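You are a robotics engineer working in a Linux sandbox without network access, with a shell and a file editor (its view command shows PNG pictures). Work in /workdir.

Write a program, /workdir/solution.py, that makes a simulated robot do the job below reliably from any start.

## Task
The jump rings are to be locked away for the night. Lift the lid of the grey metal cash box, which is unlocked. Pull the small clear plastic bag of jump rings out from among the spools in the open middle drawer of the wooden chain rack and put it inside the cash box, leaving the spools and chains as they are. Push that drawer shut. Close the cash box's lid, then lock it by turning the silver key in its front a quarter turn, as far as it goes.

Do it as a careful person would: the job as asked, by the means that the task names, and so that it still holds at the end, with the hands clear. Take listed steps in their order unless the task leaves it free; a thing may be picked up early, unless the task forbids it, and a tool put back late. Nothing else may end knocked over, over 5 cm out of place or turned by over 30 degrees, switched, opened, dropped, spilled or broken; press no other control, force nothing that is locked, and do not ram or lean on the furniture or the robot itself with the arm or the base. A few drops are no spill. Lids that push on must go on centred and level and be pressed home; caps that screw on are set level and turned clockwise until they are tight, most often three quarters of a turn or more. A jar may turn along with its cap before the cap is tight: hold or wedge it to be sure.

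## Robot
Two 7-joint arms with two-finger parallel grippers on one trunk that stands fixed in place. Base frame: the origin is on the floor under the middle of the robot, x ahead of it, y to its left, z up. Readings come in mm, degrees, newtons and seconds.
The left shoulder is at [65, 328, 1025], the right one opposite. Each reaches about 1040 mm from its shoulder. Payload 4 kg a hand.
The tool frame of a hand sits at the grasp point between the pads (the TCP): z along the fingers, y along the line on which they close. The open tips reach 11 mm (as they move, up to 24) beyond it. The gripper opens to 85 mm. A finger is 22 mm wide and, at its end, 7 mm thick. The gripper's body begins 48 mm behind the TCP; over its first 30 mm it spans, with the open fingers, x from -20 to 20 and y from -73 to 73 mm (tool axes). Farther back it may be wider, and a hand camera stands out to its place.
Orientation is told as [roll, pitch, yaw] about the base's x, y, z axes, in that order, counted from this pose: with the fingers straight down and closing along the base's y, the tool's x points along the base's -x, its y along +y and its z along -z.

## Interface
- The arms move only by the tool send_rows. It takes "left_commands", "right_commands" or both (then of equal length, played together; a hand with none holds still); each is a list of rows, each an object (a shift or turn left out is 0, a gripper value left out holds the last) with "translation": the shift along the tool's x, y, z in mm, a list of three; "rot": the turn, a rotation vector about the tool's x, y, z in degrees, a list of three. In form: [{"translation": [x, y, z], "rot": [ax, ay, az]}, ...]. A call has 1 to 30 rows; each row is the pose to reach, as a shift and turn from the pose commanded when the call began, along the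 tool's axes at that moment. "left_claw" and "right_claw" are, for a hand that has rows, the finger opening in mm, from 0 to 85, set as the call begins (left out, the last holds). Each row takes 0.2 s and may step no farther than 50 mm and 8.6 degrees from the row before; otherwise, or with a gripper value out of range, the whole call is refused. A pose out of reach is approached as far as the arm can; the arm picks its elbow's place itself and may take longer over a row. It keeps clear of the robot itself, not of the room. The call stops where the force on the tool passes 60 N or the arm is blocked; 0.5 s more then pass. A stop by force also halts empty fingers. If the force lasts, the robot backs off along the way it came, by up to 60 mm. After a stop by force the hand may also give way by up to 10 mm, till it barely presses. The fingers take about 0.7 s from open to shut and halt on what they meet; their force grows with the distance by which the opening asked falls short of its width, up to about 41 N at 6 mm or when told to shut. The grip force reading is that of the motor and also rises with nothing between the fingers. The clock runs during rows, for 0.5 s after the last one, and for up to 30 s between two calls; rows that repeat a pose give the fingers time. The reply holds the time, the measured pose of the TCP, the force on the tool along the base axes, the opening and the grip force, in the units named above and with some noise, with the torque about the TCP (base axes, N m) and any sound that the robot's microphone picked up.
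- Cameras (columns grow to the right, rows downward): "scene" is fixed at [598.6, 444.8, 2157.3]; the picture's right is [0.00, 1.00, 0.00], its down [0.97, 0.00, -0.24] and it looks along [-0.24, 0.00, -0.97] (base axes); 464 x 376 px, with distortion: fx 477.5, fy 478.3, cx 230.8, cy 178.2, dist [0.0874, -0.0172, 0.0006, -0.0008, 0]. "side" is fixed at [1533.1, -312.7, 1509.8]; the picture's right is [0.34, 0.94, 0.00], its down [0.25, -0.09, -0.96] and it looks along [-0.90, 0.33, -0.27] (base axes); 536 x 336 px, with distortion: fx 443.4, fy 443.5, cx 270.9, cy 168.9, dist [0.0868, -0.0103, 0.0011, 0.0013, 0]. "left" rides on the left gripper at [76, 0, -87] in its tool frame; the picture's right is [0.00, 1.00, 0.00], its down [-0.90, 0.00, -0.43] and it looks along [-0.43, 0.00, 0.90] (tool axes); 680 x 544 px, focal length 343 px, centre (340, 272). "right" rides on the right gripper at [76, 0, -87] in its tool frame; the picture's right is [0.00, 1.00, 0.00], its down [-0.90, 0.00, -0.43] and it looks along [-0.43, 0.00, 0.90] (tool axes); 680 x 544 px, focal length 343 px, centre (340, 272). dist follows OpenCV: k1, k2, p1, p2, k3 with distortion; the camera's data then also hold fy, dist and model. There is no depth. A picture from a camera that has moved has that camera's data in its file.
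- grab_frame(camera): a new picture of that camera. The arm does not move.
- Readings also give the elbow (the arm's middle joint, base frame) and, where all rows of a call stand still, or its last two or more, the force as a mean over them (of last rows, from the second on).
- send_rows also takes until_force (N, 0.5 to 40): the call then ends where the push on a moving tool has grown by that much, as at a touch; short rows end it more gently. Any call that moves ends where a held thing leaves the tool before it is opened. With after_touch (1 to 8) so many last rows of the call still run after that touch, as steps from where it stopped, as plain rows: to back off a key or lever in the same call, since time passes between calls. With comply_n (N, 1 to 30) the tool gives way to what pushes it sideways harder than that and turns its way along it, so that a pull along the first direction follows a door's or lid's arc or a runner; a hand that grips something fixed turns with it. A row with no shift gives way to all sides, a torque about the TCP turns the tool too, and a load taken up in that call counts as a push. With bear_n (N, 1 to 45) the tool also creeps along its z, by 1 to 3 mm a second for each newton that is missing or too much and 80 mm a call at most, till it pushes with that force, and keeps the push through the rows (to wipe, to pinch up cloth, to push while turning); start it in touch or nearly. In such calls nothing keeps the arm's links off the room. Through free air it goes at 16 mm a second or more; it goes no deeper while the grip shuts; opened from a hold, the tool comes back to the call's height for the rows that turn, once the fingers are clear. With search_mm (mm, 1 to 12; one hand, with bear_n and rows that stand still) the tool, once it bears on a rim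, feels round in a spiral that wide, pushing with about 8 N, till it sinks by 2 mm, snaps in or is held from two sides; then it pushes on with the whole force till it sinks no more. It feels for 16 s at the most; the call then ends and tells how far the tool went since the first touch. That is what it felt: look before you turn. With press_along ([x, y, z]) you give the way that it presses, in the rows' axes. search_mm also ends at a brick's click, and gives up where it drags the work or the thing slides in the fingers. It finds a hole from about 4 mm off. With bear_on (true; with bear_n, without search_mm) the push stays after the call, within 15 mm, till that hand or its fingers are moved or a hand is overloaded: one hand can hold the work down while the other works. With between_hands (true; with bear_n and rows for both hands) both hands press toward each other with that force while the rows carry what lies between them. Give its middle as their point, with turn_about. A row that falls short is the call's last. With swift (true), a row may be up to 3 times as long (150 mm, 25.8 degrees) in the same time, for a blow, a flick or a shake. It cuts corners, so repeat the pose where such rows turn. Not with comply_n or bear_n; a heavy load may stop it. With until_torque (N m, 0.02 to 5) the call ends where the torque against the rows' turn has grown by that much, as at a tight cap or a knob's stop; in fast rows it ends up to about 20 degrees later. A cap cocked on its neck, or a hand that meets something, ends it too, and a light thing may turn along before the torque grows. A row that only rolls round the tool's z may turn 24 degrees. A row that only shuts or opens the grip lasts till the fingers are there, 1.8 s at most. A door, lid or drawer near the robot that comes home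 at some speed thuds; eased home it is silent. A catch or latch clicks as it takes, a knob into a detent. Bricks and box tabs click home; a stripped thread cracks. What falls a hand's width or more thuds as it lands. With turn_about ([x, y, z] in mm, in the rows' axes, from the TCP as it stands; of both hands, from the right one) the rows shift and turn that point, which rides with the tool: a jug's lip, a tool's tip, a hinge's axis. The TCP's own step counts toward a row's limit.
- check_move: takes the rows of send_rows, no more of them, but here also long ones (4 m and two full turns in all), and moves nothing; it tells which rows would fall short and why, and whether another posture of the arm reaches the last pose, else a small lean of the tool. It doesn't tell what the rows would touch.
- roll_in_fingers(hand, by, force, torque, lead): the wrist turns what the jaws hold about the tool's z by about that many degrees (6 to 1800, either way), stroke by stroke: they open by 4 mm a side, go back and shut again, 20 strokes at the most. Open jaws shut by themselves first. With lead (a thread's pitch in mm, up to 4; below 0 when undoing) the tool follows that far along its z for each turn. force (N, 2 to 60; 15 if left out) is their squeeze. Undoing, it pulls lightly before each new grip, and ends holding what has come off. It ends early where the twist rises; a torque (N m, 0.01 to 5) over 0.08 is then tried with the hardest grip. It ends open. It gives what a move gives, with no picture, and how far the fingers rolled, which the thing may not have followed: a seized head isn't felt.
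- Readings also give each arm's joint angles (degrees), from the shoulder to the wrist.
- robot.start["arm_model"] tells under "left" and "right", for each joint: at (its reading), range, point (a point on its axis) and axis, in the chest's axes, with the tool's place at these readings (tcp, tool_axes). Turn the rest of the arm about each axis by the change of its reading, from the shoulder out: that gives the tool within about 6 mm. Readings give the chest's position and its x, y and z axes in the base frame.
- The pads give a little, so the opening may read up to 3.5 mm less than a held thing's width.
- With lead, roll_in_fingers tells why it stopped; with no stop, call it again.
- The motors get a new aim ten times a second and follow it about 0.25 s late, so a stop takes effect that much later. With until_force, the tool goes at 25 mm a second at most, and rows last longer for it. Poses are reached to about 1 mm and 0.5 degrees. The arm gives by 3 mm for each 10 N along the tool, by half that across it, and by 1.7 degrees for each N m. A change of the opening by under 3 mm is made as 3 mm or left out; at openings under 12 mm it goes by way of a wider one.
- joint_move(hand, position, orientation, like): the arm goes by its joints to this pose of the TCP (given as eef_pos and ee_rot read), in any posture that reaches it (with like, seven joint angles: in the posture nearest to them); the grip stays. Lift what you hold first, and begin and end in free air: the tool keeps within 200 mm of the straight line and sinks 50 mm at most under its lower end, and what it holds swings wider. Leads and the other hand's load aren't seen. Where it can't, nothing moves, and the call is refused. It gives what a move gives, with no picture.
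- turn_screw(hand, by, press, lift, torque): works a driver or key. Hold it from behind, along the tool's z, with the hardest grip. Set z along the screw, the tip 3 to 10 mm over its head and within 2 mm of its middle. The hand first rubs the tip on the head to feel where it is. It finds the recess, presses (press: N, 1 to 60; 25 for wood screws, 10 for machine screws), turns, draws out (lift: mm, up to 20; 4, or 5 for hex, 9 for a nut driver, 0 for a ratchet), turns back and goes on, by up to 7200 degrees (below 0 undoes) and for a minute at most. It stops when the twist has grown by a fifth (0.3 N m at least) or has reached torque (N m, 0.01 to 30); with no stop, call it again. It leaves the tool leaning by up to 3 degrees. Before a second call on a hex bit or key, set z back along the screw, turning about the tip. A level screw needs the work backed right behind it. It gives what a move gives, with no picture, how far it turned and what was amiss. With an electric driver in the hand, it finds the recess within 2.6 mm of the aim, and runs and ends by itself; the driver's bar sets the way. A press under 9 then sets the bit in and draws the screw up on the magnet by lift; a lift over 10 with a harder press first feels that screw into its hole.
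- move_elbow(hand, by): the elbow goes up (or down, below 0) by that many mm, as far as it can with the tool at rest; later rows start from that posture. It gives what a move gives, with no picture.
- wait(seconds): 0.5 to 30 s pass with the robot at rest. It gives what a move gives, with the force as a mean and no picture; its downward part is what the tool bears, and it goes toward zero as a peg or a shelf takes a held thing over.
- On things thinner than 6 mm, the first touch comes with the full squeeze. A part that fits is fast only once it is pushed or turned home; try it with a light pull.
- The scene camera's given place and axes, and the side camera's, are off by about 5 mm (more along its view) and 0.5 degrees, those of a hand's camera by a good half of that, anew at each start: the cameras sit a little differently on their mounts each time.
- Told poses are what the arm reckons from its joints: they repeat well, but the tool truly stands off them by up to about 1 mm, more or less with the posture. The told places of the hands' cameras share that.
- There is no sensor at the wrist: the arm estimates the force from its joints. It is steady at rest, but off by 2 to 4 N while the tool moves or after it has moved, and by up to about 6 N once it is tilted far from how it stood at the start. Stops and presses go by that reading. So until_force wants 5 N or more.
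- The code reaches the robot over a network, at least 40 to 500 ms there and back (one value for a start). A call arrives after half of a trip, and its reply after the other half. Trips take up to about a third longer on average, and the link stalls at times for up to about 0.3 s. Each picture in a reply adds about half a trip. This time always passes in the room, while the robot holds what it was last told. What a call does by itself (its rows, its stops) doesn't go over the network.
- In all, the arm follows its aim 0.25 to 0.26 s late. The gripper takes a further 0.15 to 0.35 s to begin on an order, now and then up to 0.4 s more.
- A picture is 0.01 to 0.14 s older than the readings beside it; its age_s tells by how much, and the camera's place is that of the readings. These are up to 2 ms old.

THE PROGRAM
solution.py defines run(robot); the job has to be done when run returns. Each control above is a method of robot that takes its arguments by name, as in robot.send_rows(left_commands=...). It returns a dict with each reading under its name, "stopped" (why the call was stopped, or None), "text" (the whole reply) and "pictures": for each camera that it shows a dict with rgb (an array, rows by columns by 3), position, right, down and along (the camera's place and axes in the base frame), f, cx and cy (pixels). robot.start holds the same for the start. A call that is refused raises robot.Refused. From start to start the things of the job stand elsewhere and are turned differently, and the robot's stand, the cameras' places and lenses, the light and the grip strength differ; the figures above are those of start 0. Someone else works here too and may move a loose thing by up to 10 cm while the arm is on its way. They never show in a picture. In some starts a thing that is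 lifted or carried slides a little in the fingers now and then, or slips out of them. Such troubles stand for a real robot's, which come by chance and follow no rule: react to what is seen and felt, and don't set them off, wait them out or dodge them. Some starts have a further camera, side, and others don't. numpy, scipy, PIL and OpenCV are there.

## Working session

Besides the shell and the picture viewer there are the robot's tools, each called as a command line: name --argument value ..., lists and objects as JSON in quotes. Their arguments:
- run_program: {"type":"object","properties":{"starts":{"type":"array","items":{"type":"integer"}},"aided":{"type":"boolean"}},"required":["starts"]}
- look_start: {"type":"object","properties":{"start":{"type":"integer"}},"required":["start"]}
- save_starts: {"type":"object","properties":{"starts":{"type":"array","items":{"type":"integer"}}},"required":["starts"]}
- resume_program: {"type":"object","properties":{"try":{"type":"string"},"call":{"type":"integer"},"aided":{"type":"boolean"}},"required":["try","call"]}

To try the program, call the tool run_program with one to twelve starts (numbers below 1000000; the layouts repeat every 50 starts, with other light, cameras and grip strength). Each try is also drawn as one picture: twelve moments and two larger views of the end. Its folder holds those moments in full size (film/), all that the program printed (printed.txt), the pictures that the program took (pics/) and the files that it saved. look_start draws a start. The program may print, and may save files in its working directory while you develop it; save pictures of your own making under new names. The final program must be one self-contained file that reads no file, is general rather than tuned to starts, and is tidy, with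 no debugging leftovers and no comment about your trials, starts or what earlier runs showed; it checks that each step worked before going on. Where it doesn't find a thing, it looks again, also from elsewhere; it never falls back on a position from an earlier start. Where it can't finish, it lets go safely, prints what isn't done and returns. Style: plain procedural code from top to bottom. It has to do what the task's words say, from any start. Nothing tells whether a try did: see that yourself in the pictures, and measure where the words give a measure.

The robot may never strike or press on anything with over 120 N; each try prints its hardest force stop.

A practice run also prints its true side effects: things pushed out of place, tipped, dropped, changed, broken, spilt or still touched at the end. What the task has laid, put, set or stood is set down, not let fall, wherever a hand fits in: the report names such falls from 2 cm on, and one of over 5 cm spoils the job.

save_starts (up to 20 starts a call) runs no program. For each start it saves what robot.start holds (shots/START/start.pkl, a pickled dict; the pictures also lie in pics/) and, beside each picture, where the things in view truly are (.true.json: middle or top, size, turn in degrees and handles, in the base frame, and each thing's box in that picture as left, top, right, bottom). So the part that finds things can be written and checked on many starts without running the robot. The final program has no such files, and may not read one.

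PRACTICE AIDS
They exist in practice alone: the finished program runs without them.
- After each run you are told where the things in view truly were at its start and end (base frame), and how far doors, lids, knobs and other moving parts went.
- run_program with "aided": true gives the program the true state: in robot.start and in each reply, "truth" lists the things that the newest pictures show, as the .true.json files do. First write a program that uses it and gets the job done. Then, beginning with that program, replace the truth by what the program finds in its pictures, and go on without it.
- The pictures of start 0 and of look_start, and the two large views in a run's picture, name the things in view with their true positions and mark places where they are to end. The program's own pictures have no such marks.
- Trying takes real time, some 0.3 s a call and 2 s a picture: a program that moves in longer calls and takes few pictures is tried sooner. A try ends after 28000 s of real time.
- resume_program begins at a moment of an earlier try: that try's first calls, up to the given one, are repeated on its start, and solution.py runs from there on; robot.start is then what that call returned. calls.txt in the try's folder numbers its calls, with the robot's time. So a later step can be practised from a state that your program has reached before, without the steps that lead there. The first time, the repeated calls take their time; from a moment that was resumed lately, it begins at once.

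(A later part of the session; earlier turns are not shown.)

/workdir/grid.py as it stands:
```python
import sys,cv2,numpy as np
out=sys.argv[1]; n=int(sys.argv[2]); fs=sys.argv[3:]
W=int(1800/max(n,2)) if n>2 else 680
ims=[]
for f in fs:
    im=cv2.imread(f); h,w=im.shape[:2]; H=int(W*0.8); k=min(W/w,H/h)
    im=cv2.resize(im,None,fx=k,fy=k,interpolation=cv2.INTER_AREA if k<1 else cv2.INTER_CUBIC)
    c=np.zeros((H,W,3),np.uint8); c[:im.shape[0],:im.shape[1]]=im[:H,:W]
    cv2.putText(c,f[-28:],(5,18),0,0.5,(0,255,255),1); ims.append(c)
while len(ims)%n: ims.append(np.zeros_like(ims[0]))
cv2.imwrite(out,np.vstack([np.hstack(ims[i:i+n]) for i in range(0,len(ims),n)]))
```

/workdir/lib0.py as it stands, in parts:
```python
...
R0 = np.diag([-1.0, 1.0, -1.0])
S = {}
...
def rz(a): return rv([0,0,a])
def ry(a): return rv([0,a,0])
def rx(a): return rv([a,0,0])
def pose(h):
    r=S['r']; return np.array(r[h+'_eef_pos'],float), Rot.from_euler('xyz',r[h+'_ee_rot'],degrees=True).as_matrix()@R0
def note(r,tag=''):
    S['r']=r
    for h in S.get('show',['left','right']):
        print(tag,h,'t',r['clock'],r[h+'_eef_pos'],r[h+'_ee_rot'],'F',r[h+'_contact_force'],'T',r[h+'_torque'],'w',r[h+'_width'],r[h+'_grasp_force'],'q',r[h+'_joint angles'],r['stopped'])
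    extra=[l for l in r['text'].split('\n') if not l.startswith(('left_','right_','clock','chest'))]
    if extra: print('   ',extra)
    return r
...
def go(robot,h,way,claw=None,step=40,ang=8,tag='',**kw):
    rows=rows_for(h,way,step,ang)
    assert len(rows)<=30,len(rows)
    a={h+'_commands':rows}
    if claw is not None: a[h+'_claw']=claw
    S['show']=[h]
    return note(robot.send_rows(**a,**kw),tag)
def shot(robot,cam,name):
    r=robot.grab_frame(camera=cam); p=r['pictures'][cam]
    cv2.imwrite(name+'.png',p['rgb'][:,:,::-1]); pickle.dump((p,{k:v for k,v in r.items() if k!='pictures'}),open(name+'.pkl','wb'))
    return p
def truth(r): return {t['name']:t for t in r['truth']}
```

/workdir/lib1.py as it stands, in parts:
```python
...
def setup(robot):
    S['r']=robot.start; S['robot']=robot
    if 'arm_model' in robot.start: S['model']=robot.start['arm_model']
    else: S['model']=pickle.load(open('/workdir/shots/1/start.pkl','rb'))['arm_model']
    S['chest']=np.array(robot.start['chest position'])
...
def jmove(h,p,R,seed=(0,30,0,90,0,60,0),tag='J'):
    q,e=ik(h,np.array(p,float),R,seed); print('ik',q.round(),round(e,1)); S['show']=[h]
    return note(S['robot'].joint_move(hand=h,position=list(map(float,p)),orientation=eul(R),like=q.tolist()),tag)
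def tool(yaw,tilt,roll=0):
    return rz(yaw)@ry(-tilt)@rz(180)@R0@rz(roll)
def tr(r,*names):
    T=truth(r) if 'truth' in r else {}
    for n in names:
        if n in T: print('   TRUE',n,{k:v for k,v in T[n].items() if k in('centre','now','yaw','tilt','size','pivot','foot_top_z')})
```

View /workdir/v/a.png

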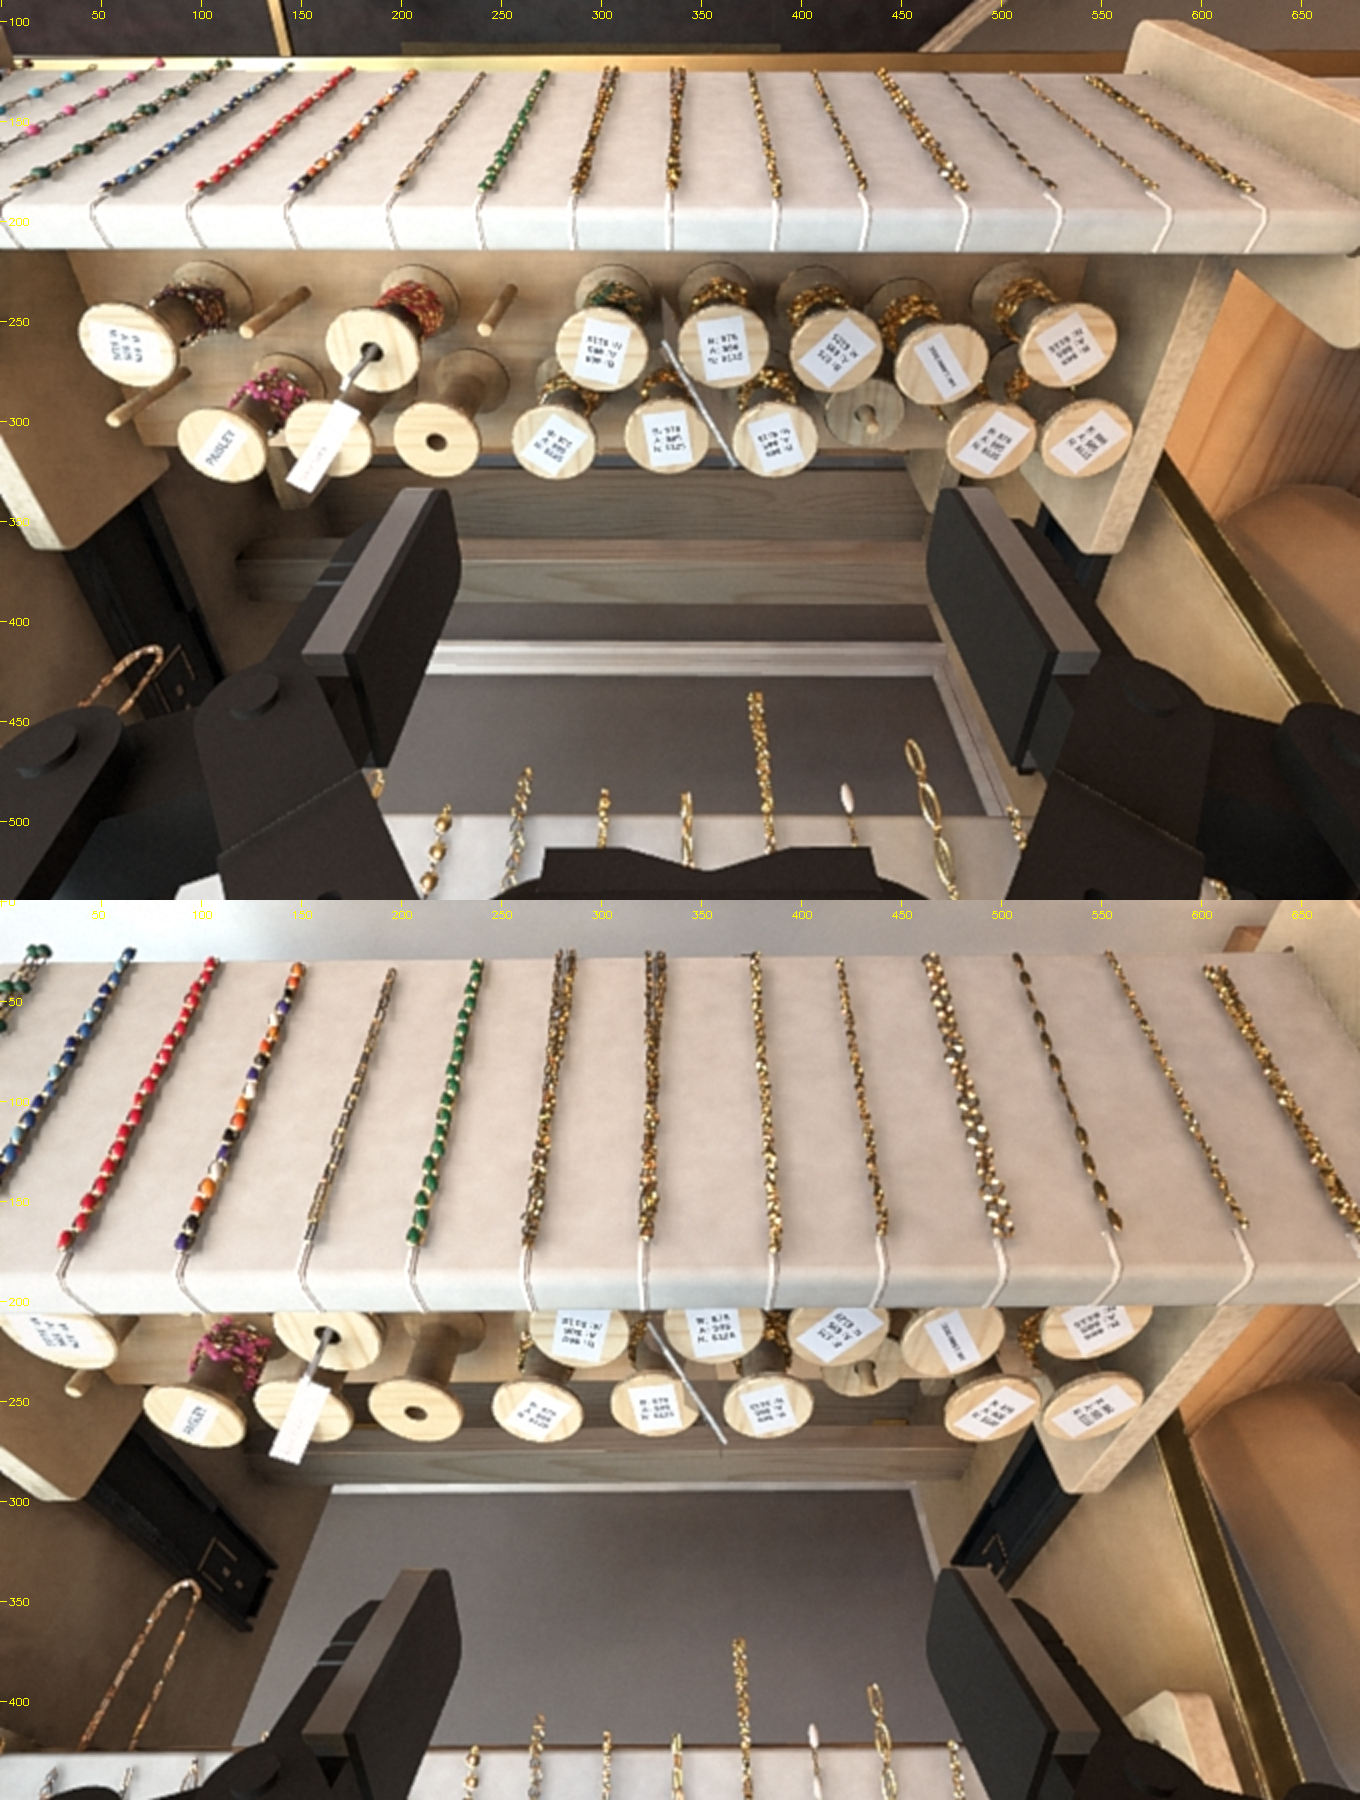

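```bash
cd /workdir; sed -i "s/if not l.startswith(('left_','right_','clock','chest'))\]/if not l.startswith(('left_','right_','clock','chest')) and 'joints allow' not in l]/" lib0.py
cat >> lib1.py <<'E'
def tip(w):
    return 24+57.15*(np.sqrt(1-(w/114.3-0.103)**2)-0.9947)
def boxframe():
    k=truth(S['robot'].grab_frame(camera='scene'))
    if 'cash box key' not in k: k=truth(S['robot'].grab_frame(camera='side'))
    l=k['cash box lid']; k=k['cash box key']
    kp=np.array(k['pivot'])-[0,0,30]; d=np.array(l['pivot'])-kp; yaw=np.degrees(np.arctan2(d[1],d[0]))
    print('   BOX',kp,round(yaw,1),'lid',l['now'],'key',k['now']); return kp,yaw
def lidpose(box,th,phi,c,a,w):
    kp,yaw=box; B=rz(yaw); tau=phi-th
    C=np.array([169,0,54])+ry(th)@[c[0]-169,-60,c[1]-54]
    R=tool(yaw,tau,90); up=B@ry(-tau)@[1,0,0]
    return kp+B@C+up*w/2-R[:,2]*(tip(w)-a),R
E
cat > e3.py <<'E'
def run(robot):
    setup(robot); T=truth(robot.start)
    box=boxframe(); kp,yaw=box; B=rz(yaw)
    dr=np.array(T['middle chain drawer']['centre'])*[1,1,0]; bag=dr+[39,41,1143]
    W=lambda x,y,z: kp+B@[x,y,z]
    h='right'
    go(robot,'left',[([300,335,1200],R0)],claw=25)
    jmove('left',[330,335,1280],tool(0,35))
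    jmove(h,[400,-300,1180],tool(0,20))
    go(robot,h,[(W(-30,0,200),tool(yaw,35))],claw=50)
    L=(-8,57)
    go(robot,h,[lidpose(box,0,50,(-30,65),9,50)])
    go(robot,h,[lidpose(box,0,50,(-18,54),9,50),lidpose(box,0,50,(-8,54),9,50)],step=10); shot(robot,h,'c1')
    go(robot,h,[lidpose(box,t,50+t,L,9,50) for t in np.arange(0,60.1,3)],step=15); boxframe(); shot(robot,h,'c2')
    go(robot,h,[lidpose(box,t,50+t,L,9,50) for t in np.arange(62,92.1,2)],step=15); box=boxframe(); kp,yaw=box; B=rz(yaw)
    go(robot,h,[(W(20,-30,260),tool(yaw,50,90)),(W(-50,-150,230),tool(yaw,35))]); shot(robot,h,'c3')
    go(robot,h,[([380,-400,1200],tool(0,35))])
    h='left'
    go(robot,h,[(dr+[-110,0,1330],tool(0,45))]); shot(robot,h,'d1')
    go(robot,h,[(dr+[-60,-100,1280],tool(0,35))]); shot(robot,h,'d2')
    go(robot,h,[(dr+[-30,0,1260],tool(0,30))]); shot(robot,h,'d3')
    R=tool(31,30)
    go(robot,h,[(bag+[0,0,80]-R[:,2]*24,R)]); shot(robot,h,'d4')
    go(robot,h,[(bag+[0,0,20]-R[:,2]*24,R)]); shot(robot,h,'d5')
    go(robot,h,[(bag+[0,0,-10]-R[:,2]*24,R)],step=10,claw=20); shot(robot,h,'d6')
    r=go(robot,h,[pose(h)],claw=0); shot(robot,h,'d7'); tr(robot.grab_frame(camera='scene'),'small bag of jump rings')
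    r=go(robot,h,[(bag+[0,0,45]-R[:,2]*24,R),(bag+[-20,-12,100]-R[:,2]*24,R)],step=8); shot(robot,h,'d8'); tr(robot.grab_frame(camera='side'),'small bag of jump rings'); shot(robot,'side','d8s')
    R=tool(yaw-20,40)
    go(robot,h,[(dr+[-60,-150,1260],tool(0,35)),(W(60,40,260),R)]); shot(robot,h,'d9')
    go(robot,h,[(W(80,30,75)-R[:,2]*24,R)],step=20); shot(robot,h,'d10');  tr(robot.grab_frame(camera='scene'),'small bag of jump rings')
    go(robot,h,[(W(80,30,58)-R[:,2]*24,R)],step=5); shot(robot,h,'d11');  tr(robot.grab_frame(camera='left'),'small bag of jump rings')
    go(robot,h,[pose(h)]*3,claw=30); shot(robot,h,'d12');  tr(robot.grab_frame(camera='left'),'small bag of jump rings')
    go(robot,h,[(W(20,20,200),tool(yaw,30))],claw=85); shot(robot,h,'d13');  tr(robot.grab_frame(camera='left'),'small bag of jump rings')
    R=tool(0,70,90); c=dr+[-50,-178,1135]
    go(robot,h,[(dr+[-160,-250,1200],tool(0,50))],claw=0)
    go(robot,h,[(c-[30,0,0]-R[:,2]*24,R)]); shot(robot,h,'d14')
    go(robot,h,[(c+[100,0,0]-R[:,2]*24,R)],step=10); tr(robot.grab_frame(camera='scene'),'middle chain drawer')
    go(robot,h,[(c+[140,0,0]-R[:,2]*24,R)],step=4,until_force=15); tr(robot.grab_frame(camera='scene'),'middle chain drawer'); shot(robot,h,'d15')
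    go(robot,h,[(c+[0,0,0]-R[:,2]*24,R),(dr+[-110,0,1300],tool(0,55))],claw=85); shot(robot,h,'d16')
    h='right'; box=boxframe(); kp,yaw=box; B=rz(yaw)
    go(robot,h,[(W(0,-80,270),tool(yaw,55,90))],claw=30)
    C=(2.5,55)
    def pin(th,a=15): return lidpose(box,th,160,C,a,12.6)
    go(robot,h,[pin(105,-40)]); shot(robot,h,'e1')
    go(robot,h,[pin(105)],step=10); shot(robot,h,'e2')
    go(robot,h,[pose(h)],claw=9); shot(robot,h,'e3'); boxframe()
    go(robot,h,[pin(t) for t in np.arange(105,59.9,-2.5)]); boxframe(); shot(robot,h,'e4')
    go(robot,h,[pose(h)],claw=50); boxframe(); shot(robot,h,'e5')
    go(robot,h,[lidpose(box,57,150,C,15,50),lidpose(box,56,130,C,13,50),lidpose(box,55,105,C,10,50)],step=10,ang=4); boxframe(); shot(robot,h,'e6')
    go(robot,h,[lidpose(box,t,50+t,(0,55),12.5,50) for t in np.arange(52,25.9,-2)]); boxframe(); shot(robot,h,'e7')
    go(robot,h,[lidpose(box,t,50+t,L,np.interp(t,[8,24],[8,20]),50) for t in np.arange(24,-2.1,-1)]); boxframe(); shot(robot,h,'e8')
    go(robot,h,[lidpose(box,0,50,(-30,51),8,50),lidpose(box,0,50,(-50,120),8,50)],step=15)
    box=boxframe(); kp,yaw=box; B=rz(yaw)
    def key(a,back=0):
        R=B@rx(a)@tool(0,30); return W(-23,0,30)-R[:,2]*(24-7+back),R
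    go(robot,h,[key(0,50)],claw=40); shot(robot,h,'k1')
    go(robot,h,[key(0)],step=10); shot(robot,h,'k2')
    go(robot,h,[pose(h)],claw=0); boxframe()
    go(robot,h,[key(a) for a in np.arange(0,48.1,3)]); boxframe(); shot(robot,h,'k3')
    go(robot,h,[pose(h)],claw=36); boxframe()
    go(robot,h,[key(48,30),key(0,30),key(-42,30)]); shot(robot,h,'k4')
    go(robot,h,[key(-42)],claw=25,step=10); go(robot,h,[pose(h)],claw=0); boxframe(); shot(robot,h,'k5')
    go(robot,h,[key(a) for a in np.arange(-42,-9,3)]); boxframe()
    go(robot,h,[key(a) for a in np.arange(-9,12,1)],until_torque=0.4); boxframe(); shot(robot,h,'k6')
    go(robot,h,[pose(h)],claw=30)
    go(robot,h,[key(0,50)]); shot(robot,h,'k7'); boxframe()
E
cat lib0.py lib1.py e3.py > solution.py
```

```text
(no output)
```

run_program --starts '[1]' --aided true

```text
start 1: the program ran to its end; ended at 155 s after 111 calls; force stops 0; side effects: zip bag was dropped, not set down; small bag of jump rings was let fall 26 cm into its place; picture: runs/006_start1/film.png
truly, at the start (base frame, mm): cash box lid middle [590.0, -75.0, 1016.0], turned to -0.0 degrees (shut 0.0, open 105.0); small bag of jump rings middle [560.0, 400.0, 1111.0], turned 31.0 degrees; middle chain drawer middle [521.0, 359.0, 1106.0], slid to 125.0 (shut 0.0, open 125.0); cash box key middle [501.0, -81.0, 969.0], turned to 90.0 degrees (shut 0.0, open 90.0); gold paperclip chain middle [480.0, 335.0, 1127.0]; green enamel chain middle [480.0, 354.0, 1126.0]; rainbow enamel chain middle [480.0, 315.0, 1127.0]; gold figaro chain middle [480.0, 373.0, 1125.0]; red enamel chain middle [480.0, 295.0, 1125.0]; gold rolo chain middle [479.0, 393.0, 1124.0]; blue enamel chain middle [479.0, 275.0, 1124.0];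 green bead chain middle [479.0, 255.0, 1123.0]; gold wheat chain middle [480.0, 415.0, 1127.0]; right looped gold chain middle [482.0, 294.0, 1064.0]; left looped gold chain middle [482.0, 418.0, 1062.0]; turquoise bead chain middle [480.0, 217.0, 1125.0]
truly, at the end (base frame, mm): cash box lid middle [574.0, -81.0, 1016.0], turned to -0.0 degrees (shut 0.0, open 105.0); small bag of jump rings middle [491.0, 196.0, 941.0], turned -96.0 degrees; cash box top [582.0, -79.0, 943.0], turned -88.0 degrees; middle chain drawer middle [646.0, 359.0, 1106.0], slid to 0.0 (shut 0.0, open 125.0); cash box key middle [484.0, -83.0, 974.0], turned to -0.0 degrees (shut 0.0, open 90.0); cash box middle [575.0, -80.0, 966.0], turned -88.0 degrees; gold heart chain middle [639.0, 356.0, 1244.0]; gold twist chain middle [639.0, 377.0, 1246.0]; gold disc chain middle [640.0, 338.0, 1248.0]; double paperclip chain middle [639.0, 397.0, 1246.0]; long oval chain middle [639.0, 319.0, 1245.0]; chunky paperclip chain middle [640.0, 297.0, 1248.0]; double gold cable chain middle [637.0, 416.0, 1232.0]; white marquise chain middle [639.0, 436.0, 1245.0]; pearl chain middle [639.0, 277.0, 1247.0]; gold oval chain middle [638.0, 456.0, 1239.0]
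truly, parts that move: cash box lid turns from 0 (shut) to 105 (open) degrees: -0 at the start, -0 to 105 on the way, -0 at the end; middle chain drawer slides from 0 (shut) to 125 (open) mm: 125 at the start, -0 to 125 on the way, 0 at the end; cash box key turns from 0 (shut) to 90 (open) degrees: 90 at the start, -0 to 90 on the way, -0 at the end; top chain drawer slides from 0 (shut) to 125 (open) mm: 0 at the start, 0 to 0 on the way, 0 at the end
nded pose is now the measured one
    ['stopped in row 5 (right hand): the held thing left the tool; the commanded pose is now the measured one']
   BOX [491. -83. 940.] 2.4 lid 5.2 key 90.0
 right t 124.9 [434.8, -85.7, 1028.1] [0.3, 30.2, -177.3] F [-2.7, -0.9, 0.6] T [0.21, -0.25, 0.14] w 40.3 0.0 q [114.3, 33.1, 100.8, 113.4, -33.3, 46.0, 0.0] None
    ['heard: thud']
 right t 126.7 [459.1, -84.3, 984.5] [-0.3, 29.8, -177.7] F [-2.4, -0.4, 1.1] T [0.11, -0.17, 0.03] w 40.3 0.0 q [103.9, 33.3, 88.9, 115.5, -38.5, 38.5, 3.7] None
 right t 128.2 [459.1, -84.0, 984.9] [-0.4, 29.9, -178.2] F [-2.2, 0.4, 2.4] T [0.15, -0.19, 0.11] w 22.1 21.7 q [104.0, 33.6, 89.1, 115.4, -38.6, 38.7, 3.2] None
   BOX [492. -83. 940.] 2.4 lid -0.0 key 90.0
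 right t 132.4 [460.5, -95.4, 980.1] [-52.0, 19.6, 159.6] F [-2.8, 1.8, 2.5] T [-0.14, -0.23, -0.42] w 22.1 21.9 q [52.8, 20.3, 59.2, 137.9, -101.5, 59.5, 72.2] None
   BOX [492. -83. 940.] 2.7 lid -0.0 key 42.8
 right t 134.3 [460.1, -95.5, 979.7] [-51.9, 19.6, 159.1] F [-2.2, 1.7, 0.1] T [-0.08, -0.06, -0.35] w 35.6 0.0 q [53.3, 20.1, 59.3, 138.2, -102.2, 58.9, 72.2] None
   BOX [492. -83. 940.] 2.7 lid -0.0 key 42.8
 right t 138.9 [443.5, -58.0, 1000.1] [46.1, 21.9, -156.5] F [-0.1, -1.0, 1.3] T [0.46, 0.15, 0.0] w 35.6 0.0 q [101.2, 82.0, 114.4, 91.3, -42.4, 80.8, 13.1] None
 right t 140.3 [458.9, -74.6, 980.7] [46.0, 21.8, -156.6] F [-3.1, 0.4, 2.5] T [0.27, -0.06, 0.33] w 24.9 0.0 q [99.8, 82.9, 112.4, 94.3, -44.2, 76.8, 14.6] None
 right t 141.6 [458.8, -74.5, 980.7] [46.0, 21.7, -156.4] F [-2.9, 0.6, 2.4] T [0.28, -0.04, 0.36] w 2.8 17.7 q [99.9, 82.9, 112.4, 94.3, -44.2, 76.8, 14.8] None
   BOX [492. -83. 940.] 2.7 lid -0.0 key 42.1
 right t 144.9 [459.5, -80.3, 984.1] [13.7, 29.2, -170.7] F [-1.9, 2.1, -2.8] T [-0.21, -0.18, 0.06] w 2.8 17.5 q [99.9, 66.9, 113.2, 108.9, -59.9, 70.4, 23.0] None
   BOX [492. -82. 940.] 2.4 lid -0.0 key 12.3
 right t 151.6 [459.9, -87.2, 984.8] [-11.7, 29.4, 176.7] F [-2.9, 1.9, -2.7] T [-0.31, -0.38, 0.05] w 6.4 21.9 q [96.7, 53.7, 111.4, 120.8, -74.2, 67.7, 35.7] None
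   BOX [493. -83. 940.] 2.4 lid -0.0 key -0.0
 right t 153.7 [459.1, -88.0, 985.0] [-12.5, 29.6, 175.8] F [-0.6, -0.8, 0.8] T [0.2, 0.15, -0.05] w 30.0 0.1 q [96.9, 53.6, 111.7, 121.4, -74.7, 67.5, 35.6] None
 right t 154.8 [435.2, -84.8, 1027.8] [-0.1, 30.0, -177.4] F [-1.7, 0.1, 0.8] T [-0.01, -0.07, 0.04] w 30.0 0.1 q [101.8, 60.0, 121.7, 113.0, -62.8, 76.2, 27.4] None
   BOX [493. -83. 940.] 2.4 lid -0.0 key -0.0
```

```bash
cd /workdir; R=runs/006_start1; cut -c1-215 $R/printed.txt | head -78; python3 grid.py v/a.png 3 $R/d{1,2,3,4,5,6,7,8,9}.png
```

```text
   BOX [510. -84. 940.] 7.1 lid -0.0 key 90.0
 left t 1.4 [299.6, 335.4, 1200.2] [-0.1, -0.3, 0.1] F [0.3, -0.2, -1.6] T [0.16, 0.21, -0.07] w 24.9 0.1 q [-77.4, 30.8, -126.9, 85.3, 26.4, 111.8, 136.7] None
ik [  0. -27.   1.  92.  -0.  80.   1.] 0.0
J left t 9.1 [330.3, 334.7, 1279.9] [0.3, 35.1, -179.7] F [-0.7, -0.9, -1.0] T [0.07, -0.12, 0.04] w 24.9 0.1 q [0.1, -27.2, 1.3, 91.9, -0.3, 80.2, 1.0] None
ik [  1. -10.  -4.  94.   1.  76.  -6.] 0.0
J right t 17.6 [400.0, -299.9, 1179.8] [0.1, 19.9, 180.0] F [-0.5, 0.2, 1.4] T [-0.03, -0.01, 0.07] w 85.1 0.0 q [2.6, -10.3, -3.4, 94.4, 1.6, 76.1, -6.2] None
 right t 20.2 [480.2, -89.2, 1140.3] [0.0, 35.0, -172.7] F [-1.9, 2.4, 1.1] T [-0.21, -0.1, -0.07] w 50.4 0.0 q [15.7, 3.5, -27.5, 96.3, 26.4, 53.8, -46.1] None
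 right t 27.4 [494.3, -146.6, 1032.3] [-50.3, -0.2, 96.9] F [-2.4, 0.7, 0.3] T [0.04, 0.05, -0.07] w 50.4 0.2 q [116.4, 16.7, 95.9, 131.9, -33.3, 1.6, -78.0] None
 right t 29.6 [516.3, -142.4, 1021.0] [-49.8, 0.0, 97.0] F [-2.8, 0.2, 0.4] T [-0.1, -0.03, -0.07] w 50.4 0.1 q [101.1, 16.3, 80.2, 129.7, -33.5, -0.2, -77.8] None
 right t 35.1 [606.4, -131.3, 1176.3] [-50.0, 0.2, 97.5] F [-6.7, -0.9, 2.6] T [0.22, -0.28, 0.12] w 50.4 0.8 q [94.2, 20.3, 89.7, 97.7, -28.2, 33.1, -79.7] None
   BOX [512. -85. 940.] 7.5 lid 60.3 key 90.0
 right t 39.4 [702.2, -121.2, 1196.6] [-49.9, 0.2, 96.9] F [-4.8, 1.4, 1.3] T [-0.21, -0.21, -0.25] w 50.1 0.0 q [66.3, 28.8, 71.6, 78.5, -37.4, 42.3, -76.4] None
   BOX [512. -85. 940.] 7.5 lid 105.0 key 90.0
 right t 43.6 [481.2, -240.4, 1169.1] [-0.2, 35.0, -172.5] F [-2.6, 2.1, 1.0] T [-0.2, -0.15, -0.13] w 50.1 0.1 q [143.1, 13.1, 144.7, 102.7, -14.9, 53.8, 12.6] None
 right t 45.7 [379.8, -399.4, 1199.9] [0.0, 35.0, -180.0] F [-2.0, 0.1, -0.4] T [-0.05, -0.29, 0.09] w 50.4 0.0 q [121.1, 23.8, 168.3, 105.2, -30.8, 74.5, 49.3] None
 left t 46.9 [411.7, 358.2, 1330.8] [0.0, 44.7, 179.9] F [-0.9, -1.9, -1.0] T [0.12, -0.24, 0.07] w 24.9 0.0 q [1.6, -21.0, 6.1, 85.9, -1.5, 70.5, 5.0] None
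 left t 48.6 [460.2, 258.8, 1278.5] [-0.4, 35.1, 179.9] F [1.6, -0.6, -0.3] T [0.04, 0.24, 0.0] w 24.9 0.1 q [0.8, -9.1, -12.8, 81.9, 6.7, 73.0, -14.2] None
 left t 50.2 [491.1, 359.5, 1260.3] [0.2, 30.1, -180.0] F [-1.1, -1.4, -1.6] T [0.26, -0.22, -0.03] w 24.9 0.1 q [-4.6, -3.5, 1.7, 78.1, -3.4, 75.5, 6.4] None
 left t 51.9 [549.9, 393.9, 1243.9] [0.2, 30.0, -149.0] F [0.0, 0.2, 1.2] T [-0.24, 0.06, 0.1] w 24.9 0.1 q [0.4, 7.0, -2.2, 70.2, 16.6, 77.5, -33.5] None
 left t 53.2 [549.6, 394.5, 1183.8] [-0.1, 30.0, -149.1] F [1.9, 1.2, -1.9] T [0.06, 0.24, 0.06] w 24.9 0.1 q [0.4, 5.9, -2.2, 82.5, 17.7, 66.9, -36.8] None
 left t 54.8 [549.3, 393.7, 1153.5] [-0.1, 29.9, -149.2] F [-0.2, -0.2, -1.0] T [0.18, 0.15, 0.07] w 19.9 0.1 q [0.5, 6.0, -2.2, 87.9, 18.6, 61.8, -38.8] None
 left t 56.3 [549.4, 393.5, 1154.0] [-0.1, 30.0, -148.6] F [-0.7, -0.8, -0.9] T [0.19, 0.07, 0.14] w 1.1 14.5 q [0.7, 6.1, -2.2, 87.7, 18.8, 62.0, -39.5] None
   TRUE small bag of jump rings {'centre': [561.0, 399.0, 1111.0], 'size': [42.0, 1.0, 63.0], 'yaw': 30.0, 'tilt': 2, 'foot_top_z': [1080.0, 1143.0]}
 left t 60.4 [529.7, 382.1, 1263.3] [-0.1, 29.9, -149.2] F [1.0, 1.0, -0.4] T [0.03, 0.31, -0.1] w 0.8 14.7 q [2.0, 5.1, -2.7, 68.7, 17.3, 81.6, -34.4] None
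   TRUE small bag of jump rings {'centre': [541.0, 388.0, 1221.0], 'size': [42.0, 1.0, 63.0], 'yaw': 31.0, 'tilt': 1, 'foot_top_z': [1189.0, 1252.0]}
 left t 63.5 [524.9, 57.2, 1223.3] [-0.2, 38.3, 172.0] F [-1.2, -1.1, 0.0] T [0.28, -0.05, 0.1] w 0.0 18.1 q [22.7, 8.9, -23.4, 77.2, 28.3, 64.9, -42.2] stopped in row 10 (left hand): the held thing left the tool; t
    ['heard: thud', 'stopped in row 10 (left hand): the held thing left the tool; the commanded pose is now the measured one']
 left t 66.8 [572.5, -42.3, 1033.2] [0.3, 39.8, 167.6] F [-0.2, 0.2, -1.5] T [-0.02, -0.11, 0.04] w 0.0 17.6 q [34.3, 25.7, -16.8, 90.8, 48.4, 39.5, -66.5] None
   TRUE small bag of jump rings {'centre': [491.0, 196.0, 941.0], 'size': [42.0, 1.0, 63.0], 'yaw': -96.0, 'tilt': 90, 'foot_top_z': [940.0, 941.0]}
 left t 68.8 [572.5, -40.0, 1016.1] [-0.1, 40.2, 167.4] F [-1.1, 0.1, 1.7] T [0.07, 0.15, 0.22] w 0.0 17.5 q [35.6, 26.4, -14.9, 93.1, 51.2, 36.9, -70.0] None
   TRUE small bag of jump rings {'centre': [491.0, 196.0, 941.0], 'size': [42.0, 1.0, 63.0], 'yaw': -96.0, 'tilt': 90, 'foot_top_z': [940.0, 941.0]}
 left t 70.9 [572.6, -40.3, 1016.9] [0.0, 40.3, 167.4] F [-1.1, 0.2, 1.7] T [0.07, 0.16, 0.19] w 30.0 0.1 q [35.5, 26.4, -14.9, 93.1, 51.2, 36.9, -70.0] None
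   TRUE small bag of jump rings {'centre': [491.0, 196.0, 941.0], 'size': [42.0, 1.0, 63.0], 'yaw': -96.0, 'tilt': 90, 'foot_top_z': [940.0, 941.0]}
 left t 73.3 [529.2, -63.6, 1139.5] [-0.3, 29.9, -172.5] F [0.6, -1.8, -1.2] T [0.14, 0.03, 0.15] w 84.8 0.1 q [44.6, 30.7, -16.1, 56.7, 35.6, 81.5, -66.8] None
   TRUE small bag of jump rings {'centre': [491.0, 196.0, 941.0], 'size': [42.0, 1.0, 63.0], 'yaw': -96.0, 'tilt': 90, 'foot_top_z': [940.0, 941.0]}
 left t 75.8 [360.5, 109.9, 1199.6] [0.2, 50.2, 179.9] F [0.1, -3.2, -1.8] T [0.38, -0.11, 0.49] w 0.0 17.5 q [47.2, -12.0, -20.0, 108.2, 45.4, 67.2, -79.7] None
 left t 78.9 [418.7, 180.5, 1142.7] [-69.9, -0.3, 90.3] F [-0.8, -1.0, -0.9] T [-0.07, -0.24, 0.35] w 0.0 17.7 q [46.0, -11.9, -15.5, 137.9, 86.6, 53.8, -30.6] None
 left t 82.4 [548.2, 181.2, 1143.6] [-69.9, 0.4, 89.6] F [-3.9, -2.9, -0.3] T [0.13, -0.29, 0.25] w 0.0 17.7 q [35.4, 0.0, -0.8, 128.5, 110.7, 35.8, -39.2] None
   TRUE middle chain drawer {'centre': [622.0, 359.0, 1106.0], 'now': 24.5}
 left t 85.2 [572.7, 181.2, 1144.1] [-70.2, -0.2, 90.2] F [-3.1, -0.5, -1.6] T [0.1, -0.44, 0.22] w 0.0 17.2 q [34.1, 3.0, 0.2, 125.5, 112.5, 34.8, -39.5] stopped in row 10 (left hand): the force on the tool changed
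    ['heard: click', "stopped in row 10 (left hand): the force on the tool changed by as much as was asked; the commanded pose now lies on the row's line, as far along as the tool got"]
   TRUE middle chain drawer {'centre': [646.0, 359.0, 1106.0], 'now': -0.0}
 left t 89.5 [412.2, 358.5, 1300.1] [0.2, 55.0, 180.0] F [-0.1, 2.3, -1.2] T [-0.19, -0.11, -0.23] w 84.8 0.1 q [42.1, -33.8, 16.9, 103.6, 33.3, 58.6, -27.6] None
   BOX [512. -85. 940.] 7.5 lid 105.0 key 90.0
 right t 92.7 [523.2, -164.8, 1209.3] [-54.9, 0.1, 97.4] F [-2.1, 1.1, 0.9] T [-0.03, 0.13, -0.21] w 30.5 0.0 q [102.2, 44.8, 133.6, 109.3, -68.8, 61.6, -43.7] None
 right t 94.4 [681.3, -122.4, 1196.9] [-55.0, -0.1, 97.6] F [-3.3, 0.9, 0.1] T [-0.04, -0.17, 0.02] w 30.5 0.0 q [76.0, 46.8, 106.6, 88.7, -77.2, 56.8, -51.6] None
 right t 96.4 [727.3, -118.3, 1165.1] [-55.1, 0.0, 97.5] F [-2.7, 1.0, 1.7] T [-0.05, 0.26, -0.21] w 30.5 0.1 q [68.7, 50.3, 100.0, 85.4, -82.4, 54.5, -50.7] None
 right t 97.9 [728.4, -117.8, 1167.5] [-55.5, -0.1, 97.6] F [-1.6, 2.1, 3.6] T [-0.15, -0.09, -0.16] w 16.0 15.8 q [68.7, 50.3, 100.0, 85.3, -82.7, 54.3, -50.6] None
   BOX [512. -85. 940.] 7.5 lid 105.0 key 90.0
 right t 102.8 [593.4, -135.8, 1144.7] [-100.0, 0.0, 97.2] F [-5.8, -0.4, 2.9] T [0.25, 0.21, -0.09] w 16.0 15.9 q [84.2, 84.2, 106.6, 138.7, -171.6, 62.8, -2.1] None
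   BOX [512. -85. 940.] 7.5 lid 59.5 key 90.0
 right t 104.7 [593.8, -134.4, 1141.7] [-99.5, 0.1, 97.1] F [-5.5, 1.0, 0.1] T [0.14, 0.44, -0.28] w 50.1 0.5 q [84.5, 84.1, 106.5, 138.6, -171.1, 62.3, -2.1] None
   BOX [512. -85. 940.] 7.8 lid 50.7 key 90.0
 right t 108.3 [601.6, -133.5, 1158.2] [-50.3, 0.2, 97.7] F [-3.8, 0.3, -0.1] T [-0.02, -0.05, -0.07] w 50.1 0.8 q [90.0, 41.2, 110.1, 101.6, -67.8, 51.8, -50.0] None
   BOX [502. -81. 940.] 4.4 lid 58.2 key 90.0
 right t 112.2 [545.9, -140.7, 1093.4] [-49.7, -0.1, 97.2] F [-1.0, 0.2, 1.5] T [0.07, 0.49, -0.14] w 50.1 0.9 q [99.6, 42.1, 112.5, 117.3, -74.0, 44.3, -41.2] None
   BOX [502. -81. 940.] 4.4 lid 28.6 key 90.0
 right t 119.3 [518.2, -145.0, 1021.8] [-50.5, -0.2, 97.6] F [-7.2, 0.8, 6.1] T [0.11, -0.12, -0.15] w 54.0 5.2 q [98.3, 49.0, 109.6, 130.5, -93.7, 45.1, -23.5] None
   BOX [505. -82. 940.] 5.4 lid 3.1 key 90.0
 right t 121.8 [487.8, -148.4, 1041.8] [-49.5, 0.2, 97.5] F [-4.0, 0.6, -2.3] T [0.05, -0.19, -0.09] w 49.3 1.1 q [113.5, 34.1, 110.6, 130.9, -78.0, 26.3, -33.9] stopped in row 5 (right hand): the held thing left th
    ['stopped in row 5 (right hand): the held thing left the tool; the commanded pose is now the measured one']
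   BOX [491. -83. 940.] 2.4 lid 5.2 key 90.0
 right t 124.9 [434.8, -85.7, 1028.1] [0.3, 30.2, -177.3] F [-2.7, -0.9, 0.6] T [0.21, -0.25, 0.14] w 40.3 0.0 q [114.3, 33.1, 100.8, 113.4, -33.3, 46.0, 0.0] None
    ['heard: thud']
 right t 126.7 [459.1, -84.3, 984.5] [-0.3, 29.8, -177.7] F [-2.4, -0.4, 1.1] T [0.11, -0.17, 0.03] w 40.3 0.0 q [103.9, 33.3, 88.9, 115.5, -38.5, 38.5, 3.7] None
 right t 128.2 [459.1, -84.0, 984.9] [-0.4, 29.9, -178.2] F [-2.2, 0.4, 2.4] T [0.15, -0.19, 0.11] w 22.1 21.7 q [104.0, 33.6, 89.1, 115.4, -38.6, 38.7, 3.2] None
   BOX [492. -83. 940.] 2.4 lid -0.0 key 90.0
 right t 132.4 [460.5, -95.4, 980.1] [-52.0, 19.6, 159.6] F [-2.8, 1.8, 2.5] T [-0.14, -0.23, -0.42] w 22.1 21.9 q [52.8, 20.3, 59.2, 137.9, -101.5, 59.5, 72.2] None
   BOX [492. -83. 940.] 2.7 lid -0.0 key 42.8
 right t 134.3 [460.1, -95.5, 979.7] [-51.9, 19.6, 159.1] F [-2.2, 1.7, 0.1] T [-0.08, -0.06, -0.35] w 35.6 0.0 q [53.3, 20.1, 59.3, 138.2, -102.2, 58.9, 72.2] None
   BOX [492. -83. 940.] 2.7 lid -0.0 key 42.8
 right t 138.9 [443.5, -58.0, 1000.1] [46.1, 21.9, -156.5] F [-0.1, -1.0, 1.3] T [0.46, 0.15, 0.0] w 35.6 0.0 q [101.2, 82.0, 114.4, 91.3, -42.4, 80.8, 13.1] None
 right t 140.3 [458.9, -74.6, 980.7] [46.0, 21.8, -156.6] F [-3.1, 0.4, 2.5] T [0.27, -0.06, 0.33] w 24.9 0.0 q [99.8, 82.9, 112.4, 94.3, -44.2, 76.8, 14.6] None
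 right t 141.6 [458.8, -74.5, 980.7] [46.0, 21.7, -156.4] F [-2.9, 0.6, 2.4] T [0.28, -0.04, 0.36] w 2.8 17.7 q [99.9, 82.9, 112.4, 94.3, -44.2, 76.8, 14.8] None
   BOX [492. -83. 940.] 2.7 lid -0.0 key 42.1
 right t 144.9 [459.5, -80.3, 984.1] [13.7, 29.2, -170.7] F [-1.9, 2.1, -2.8] T [-0.21, -0.18, 0.06] w 2.8 17.5 q [99.9, 66.9, 113.2, 108.9, -59.9, 70.4, 23.0] None
   BOX [492. -82. 940.] 2.4 lid -0.0 key 12.3
 right t 151.6 [459.9, -87.2, 984.8] [-11.7, 29.4, 176.7] F [-2.9, 1.9, -2.7] T [-0.31, -0.38, 0.05] w 6.4 21.9 q [96.7, 53.7, 111.4, 120.8, -74.2, 67.7, 35.7] None
```

View /workdir/v/a.png

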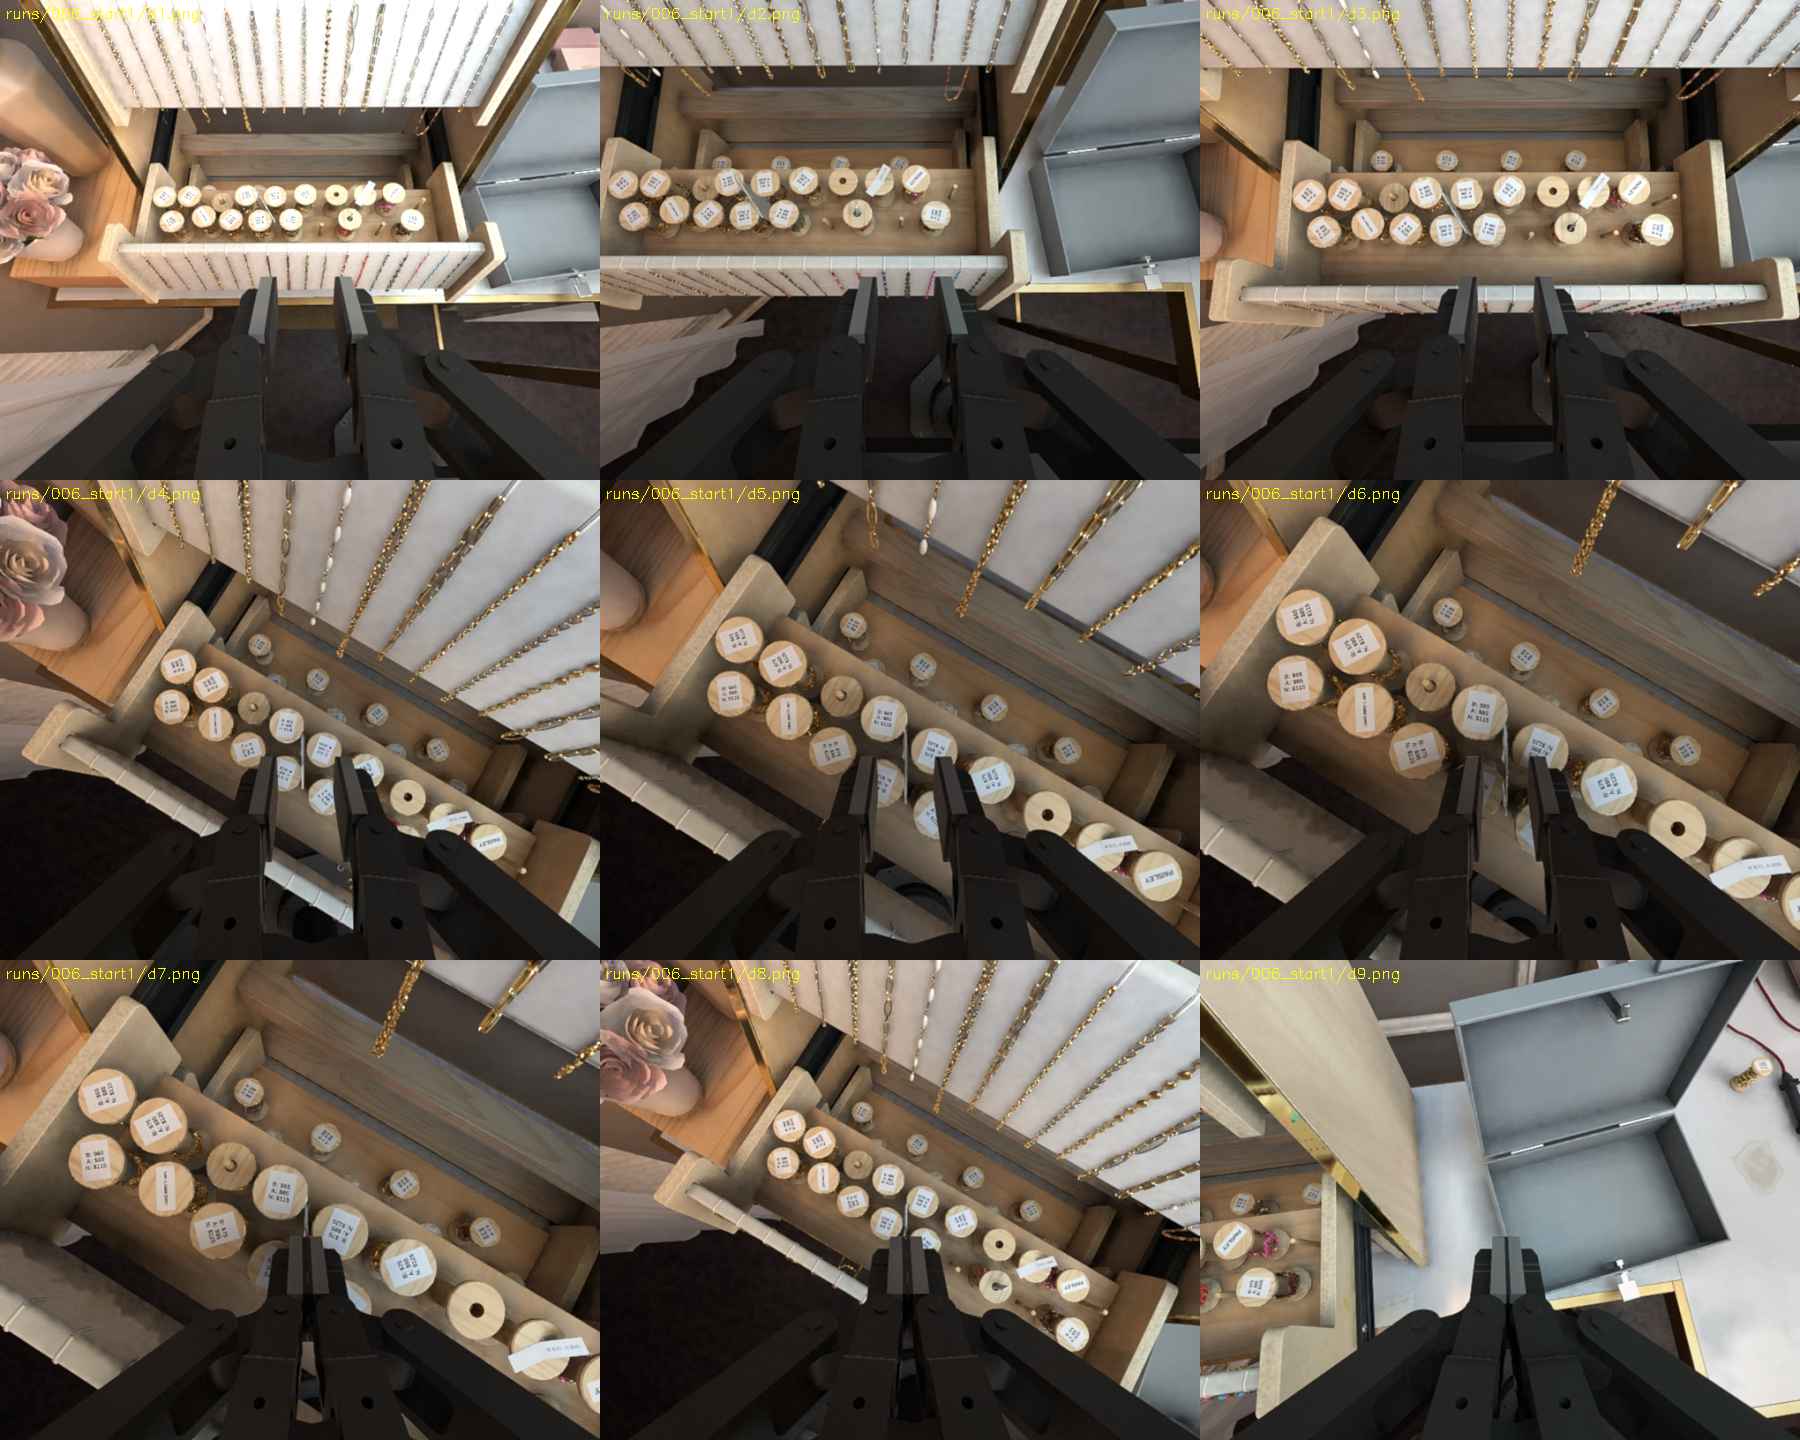

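```bash
cd /workdir; R=runs/006_start1; python3 grid.py v/a.png 3 $R/c{1,2}.png $R/e{2,3,4,5,6,7,8}.png;  python3 grid.py v/b.png 3 $R/d1{4,5,6}.png $R/k{1,2,3,4,6,7}.png
```

```text
(no output)
```

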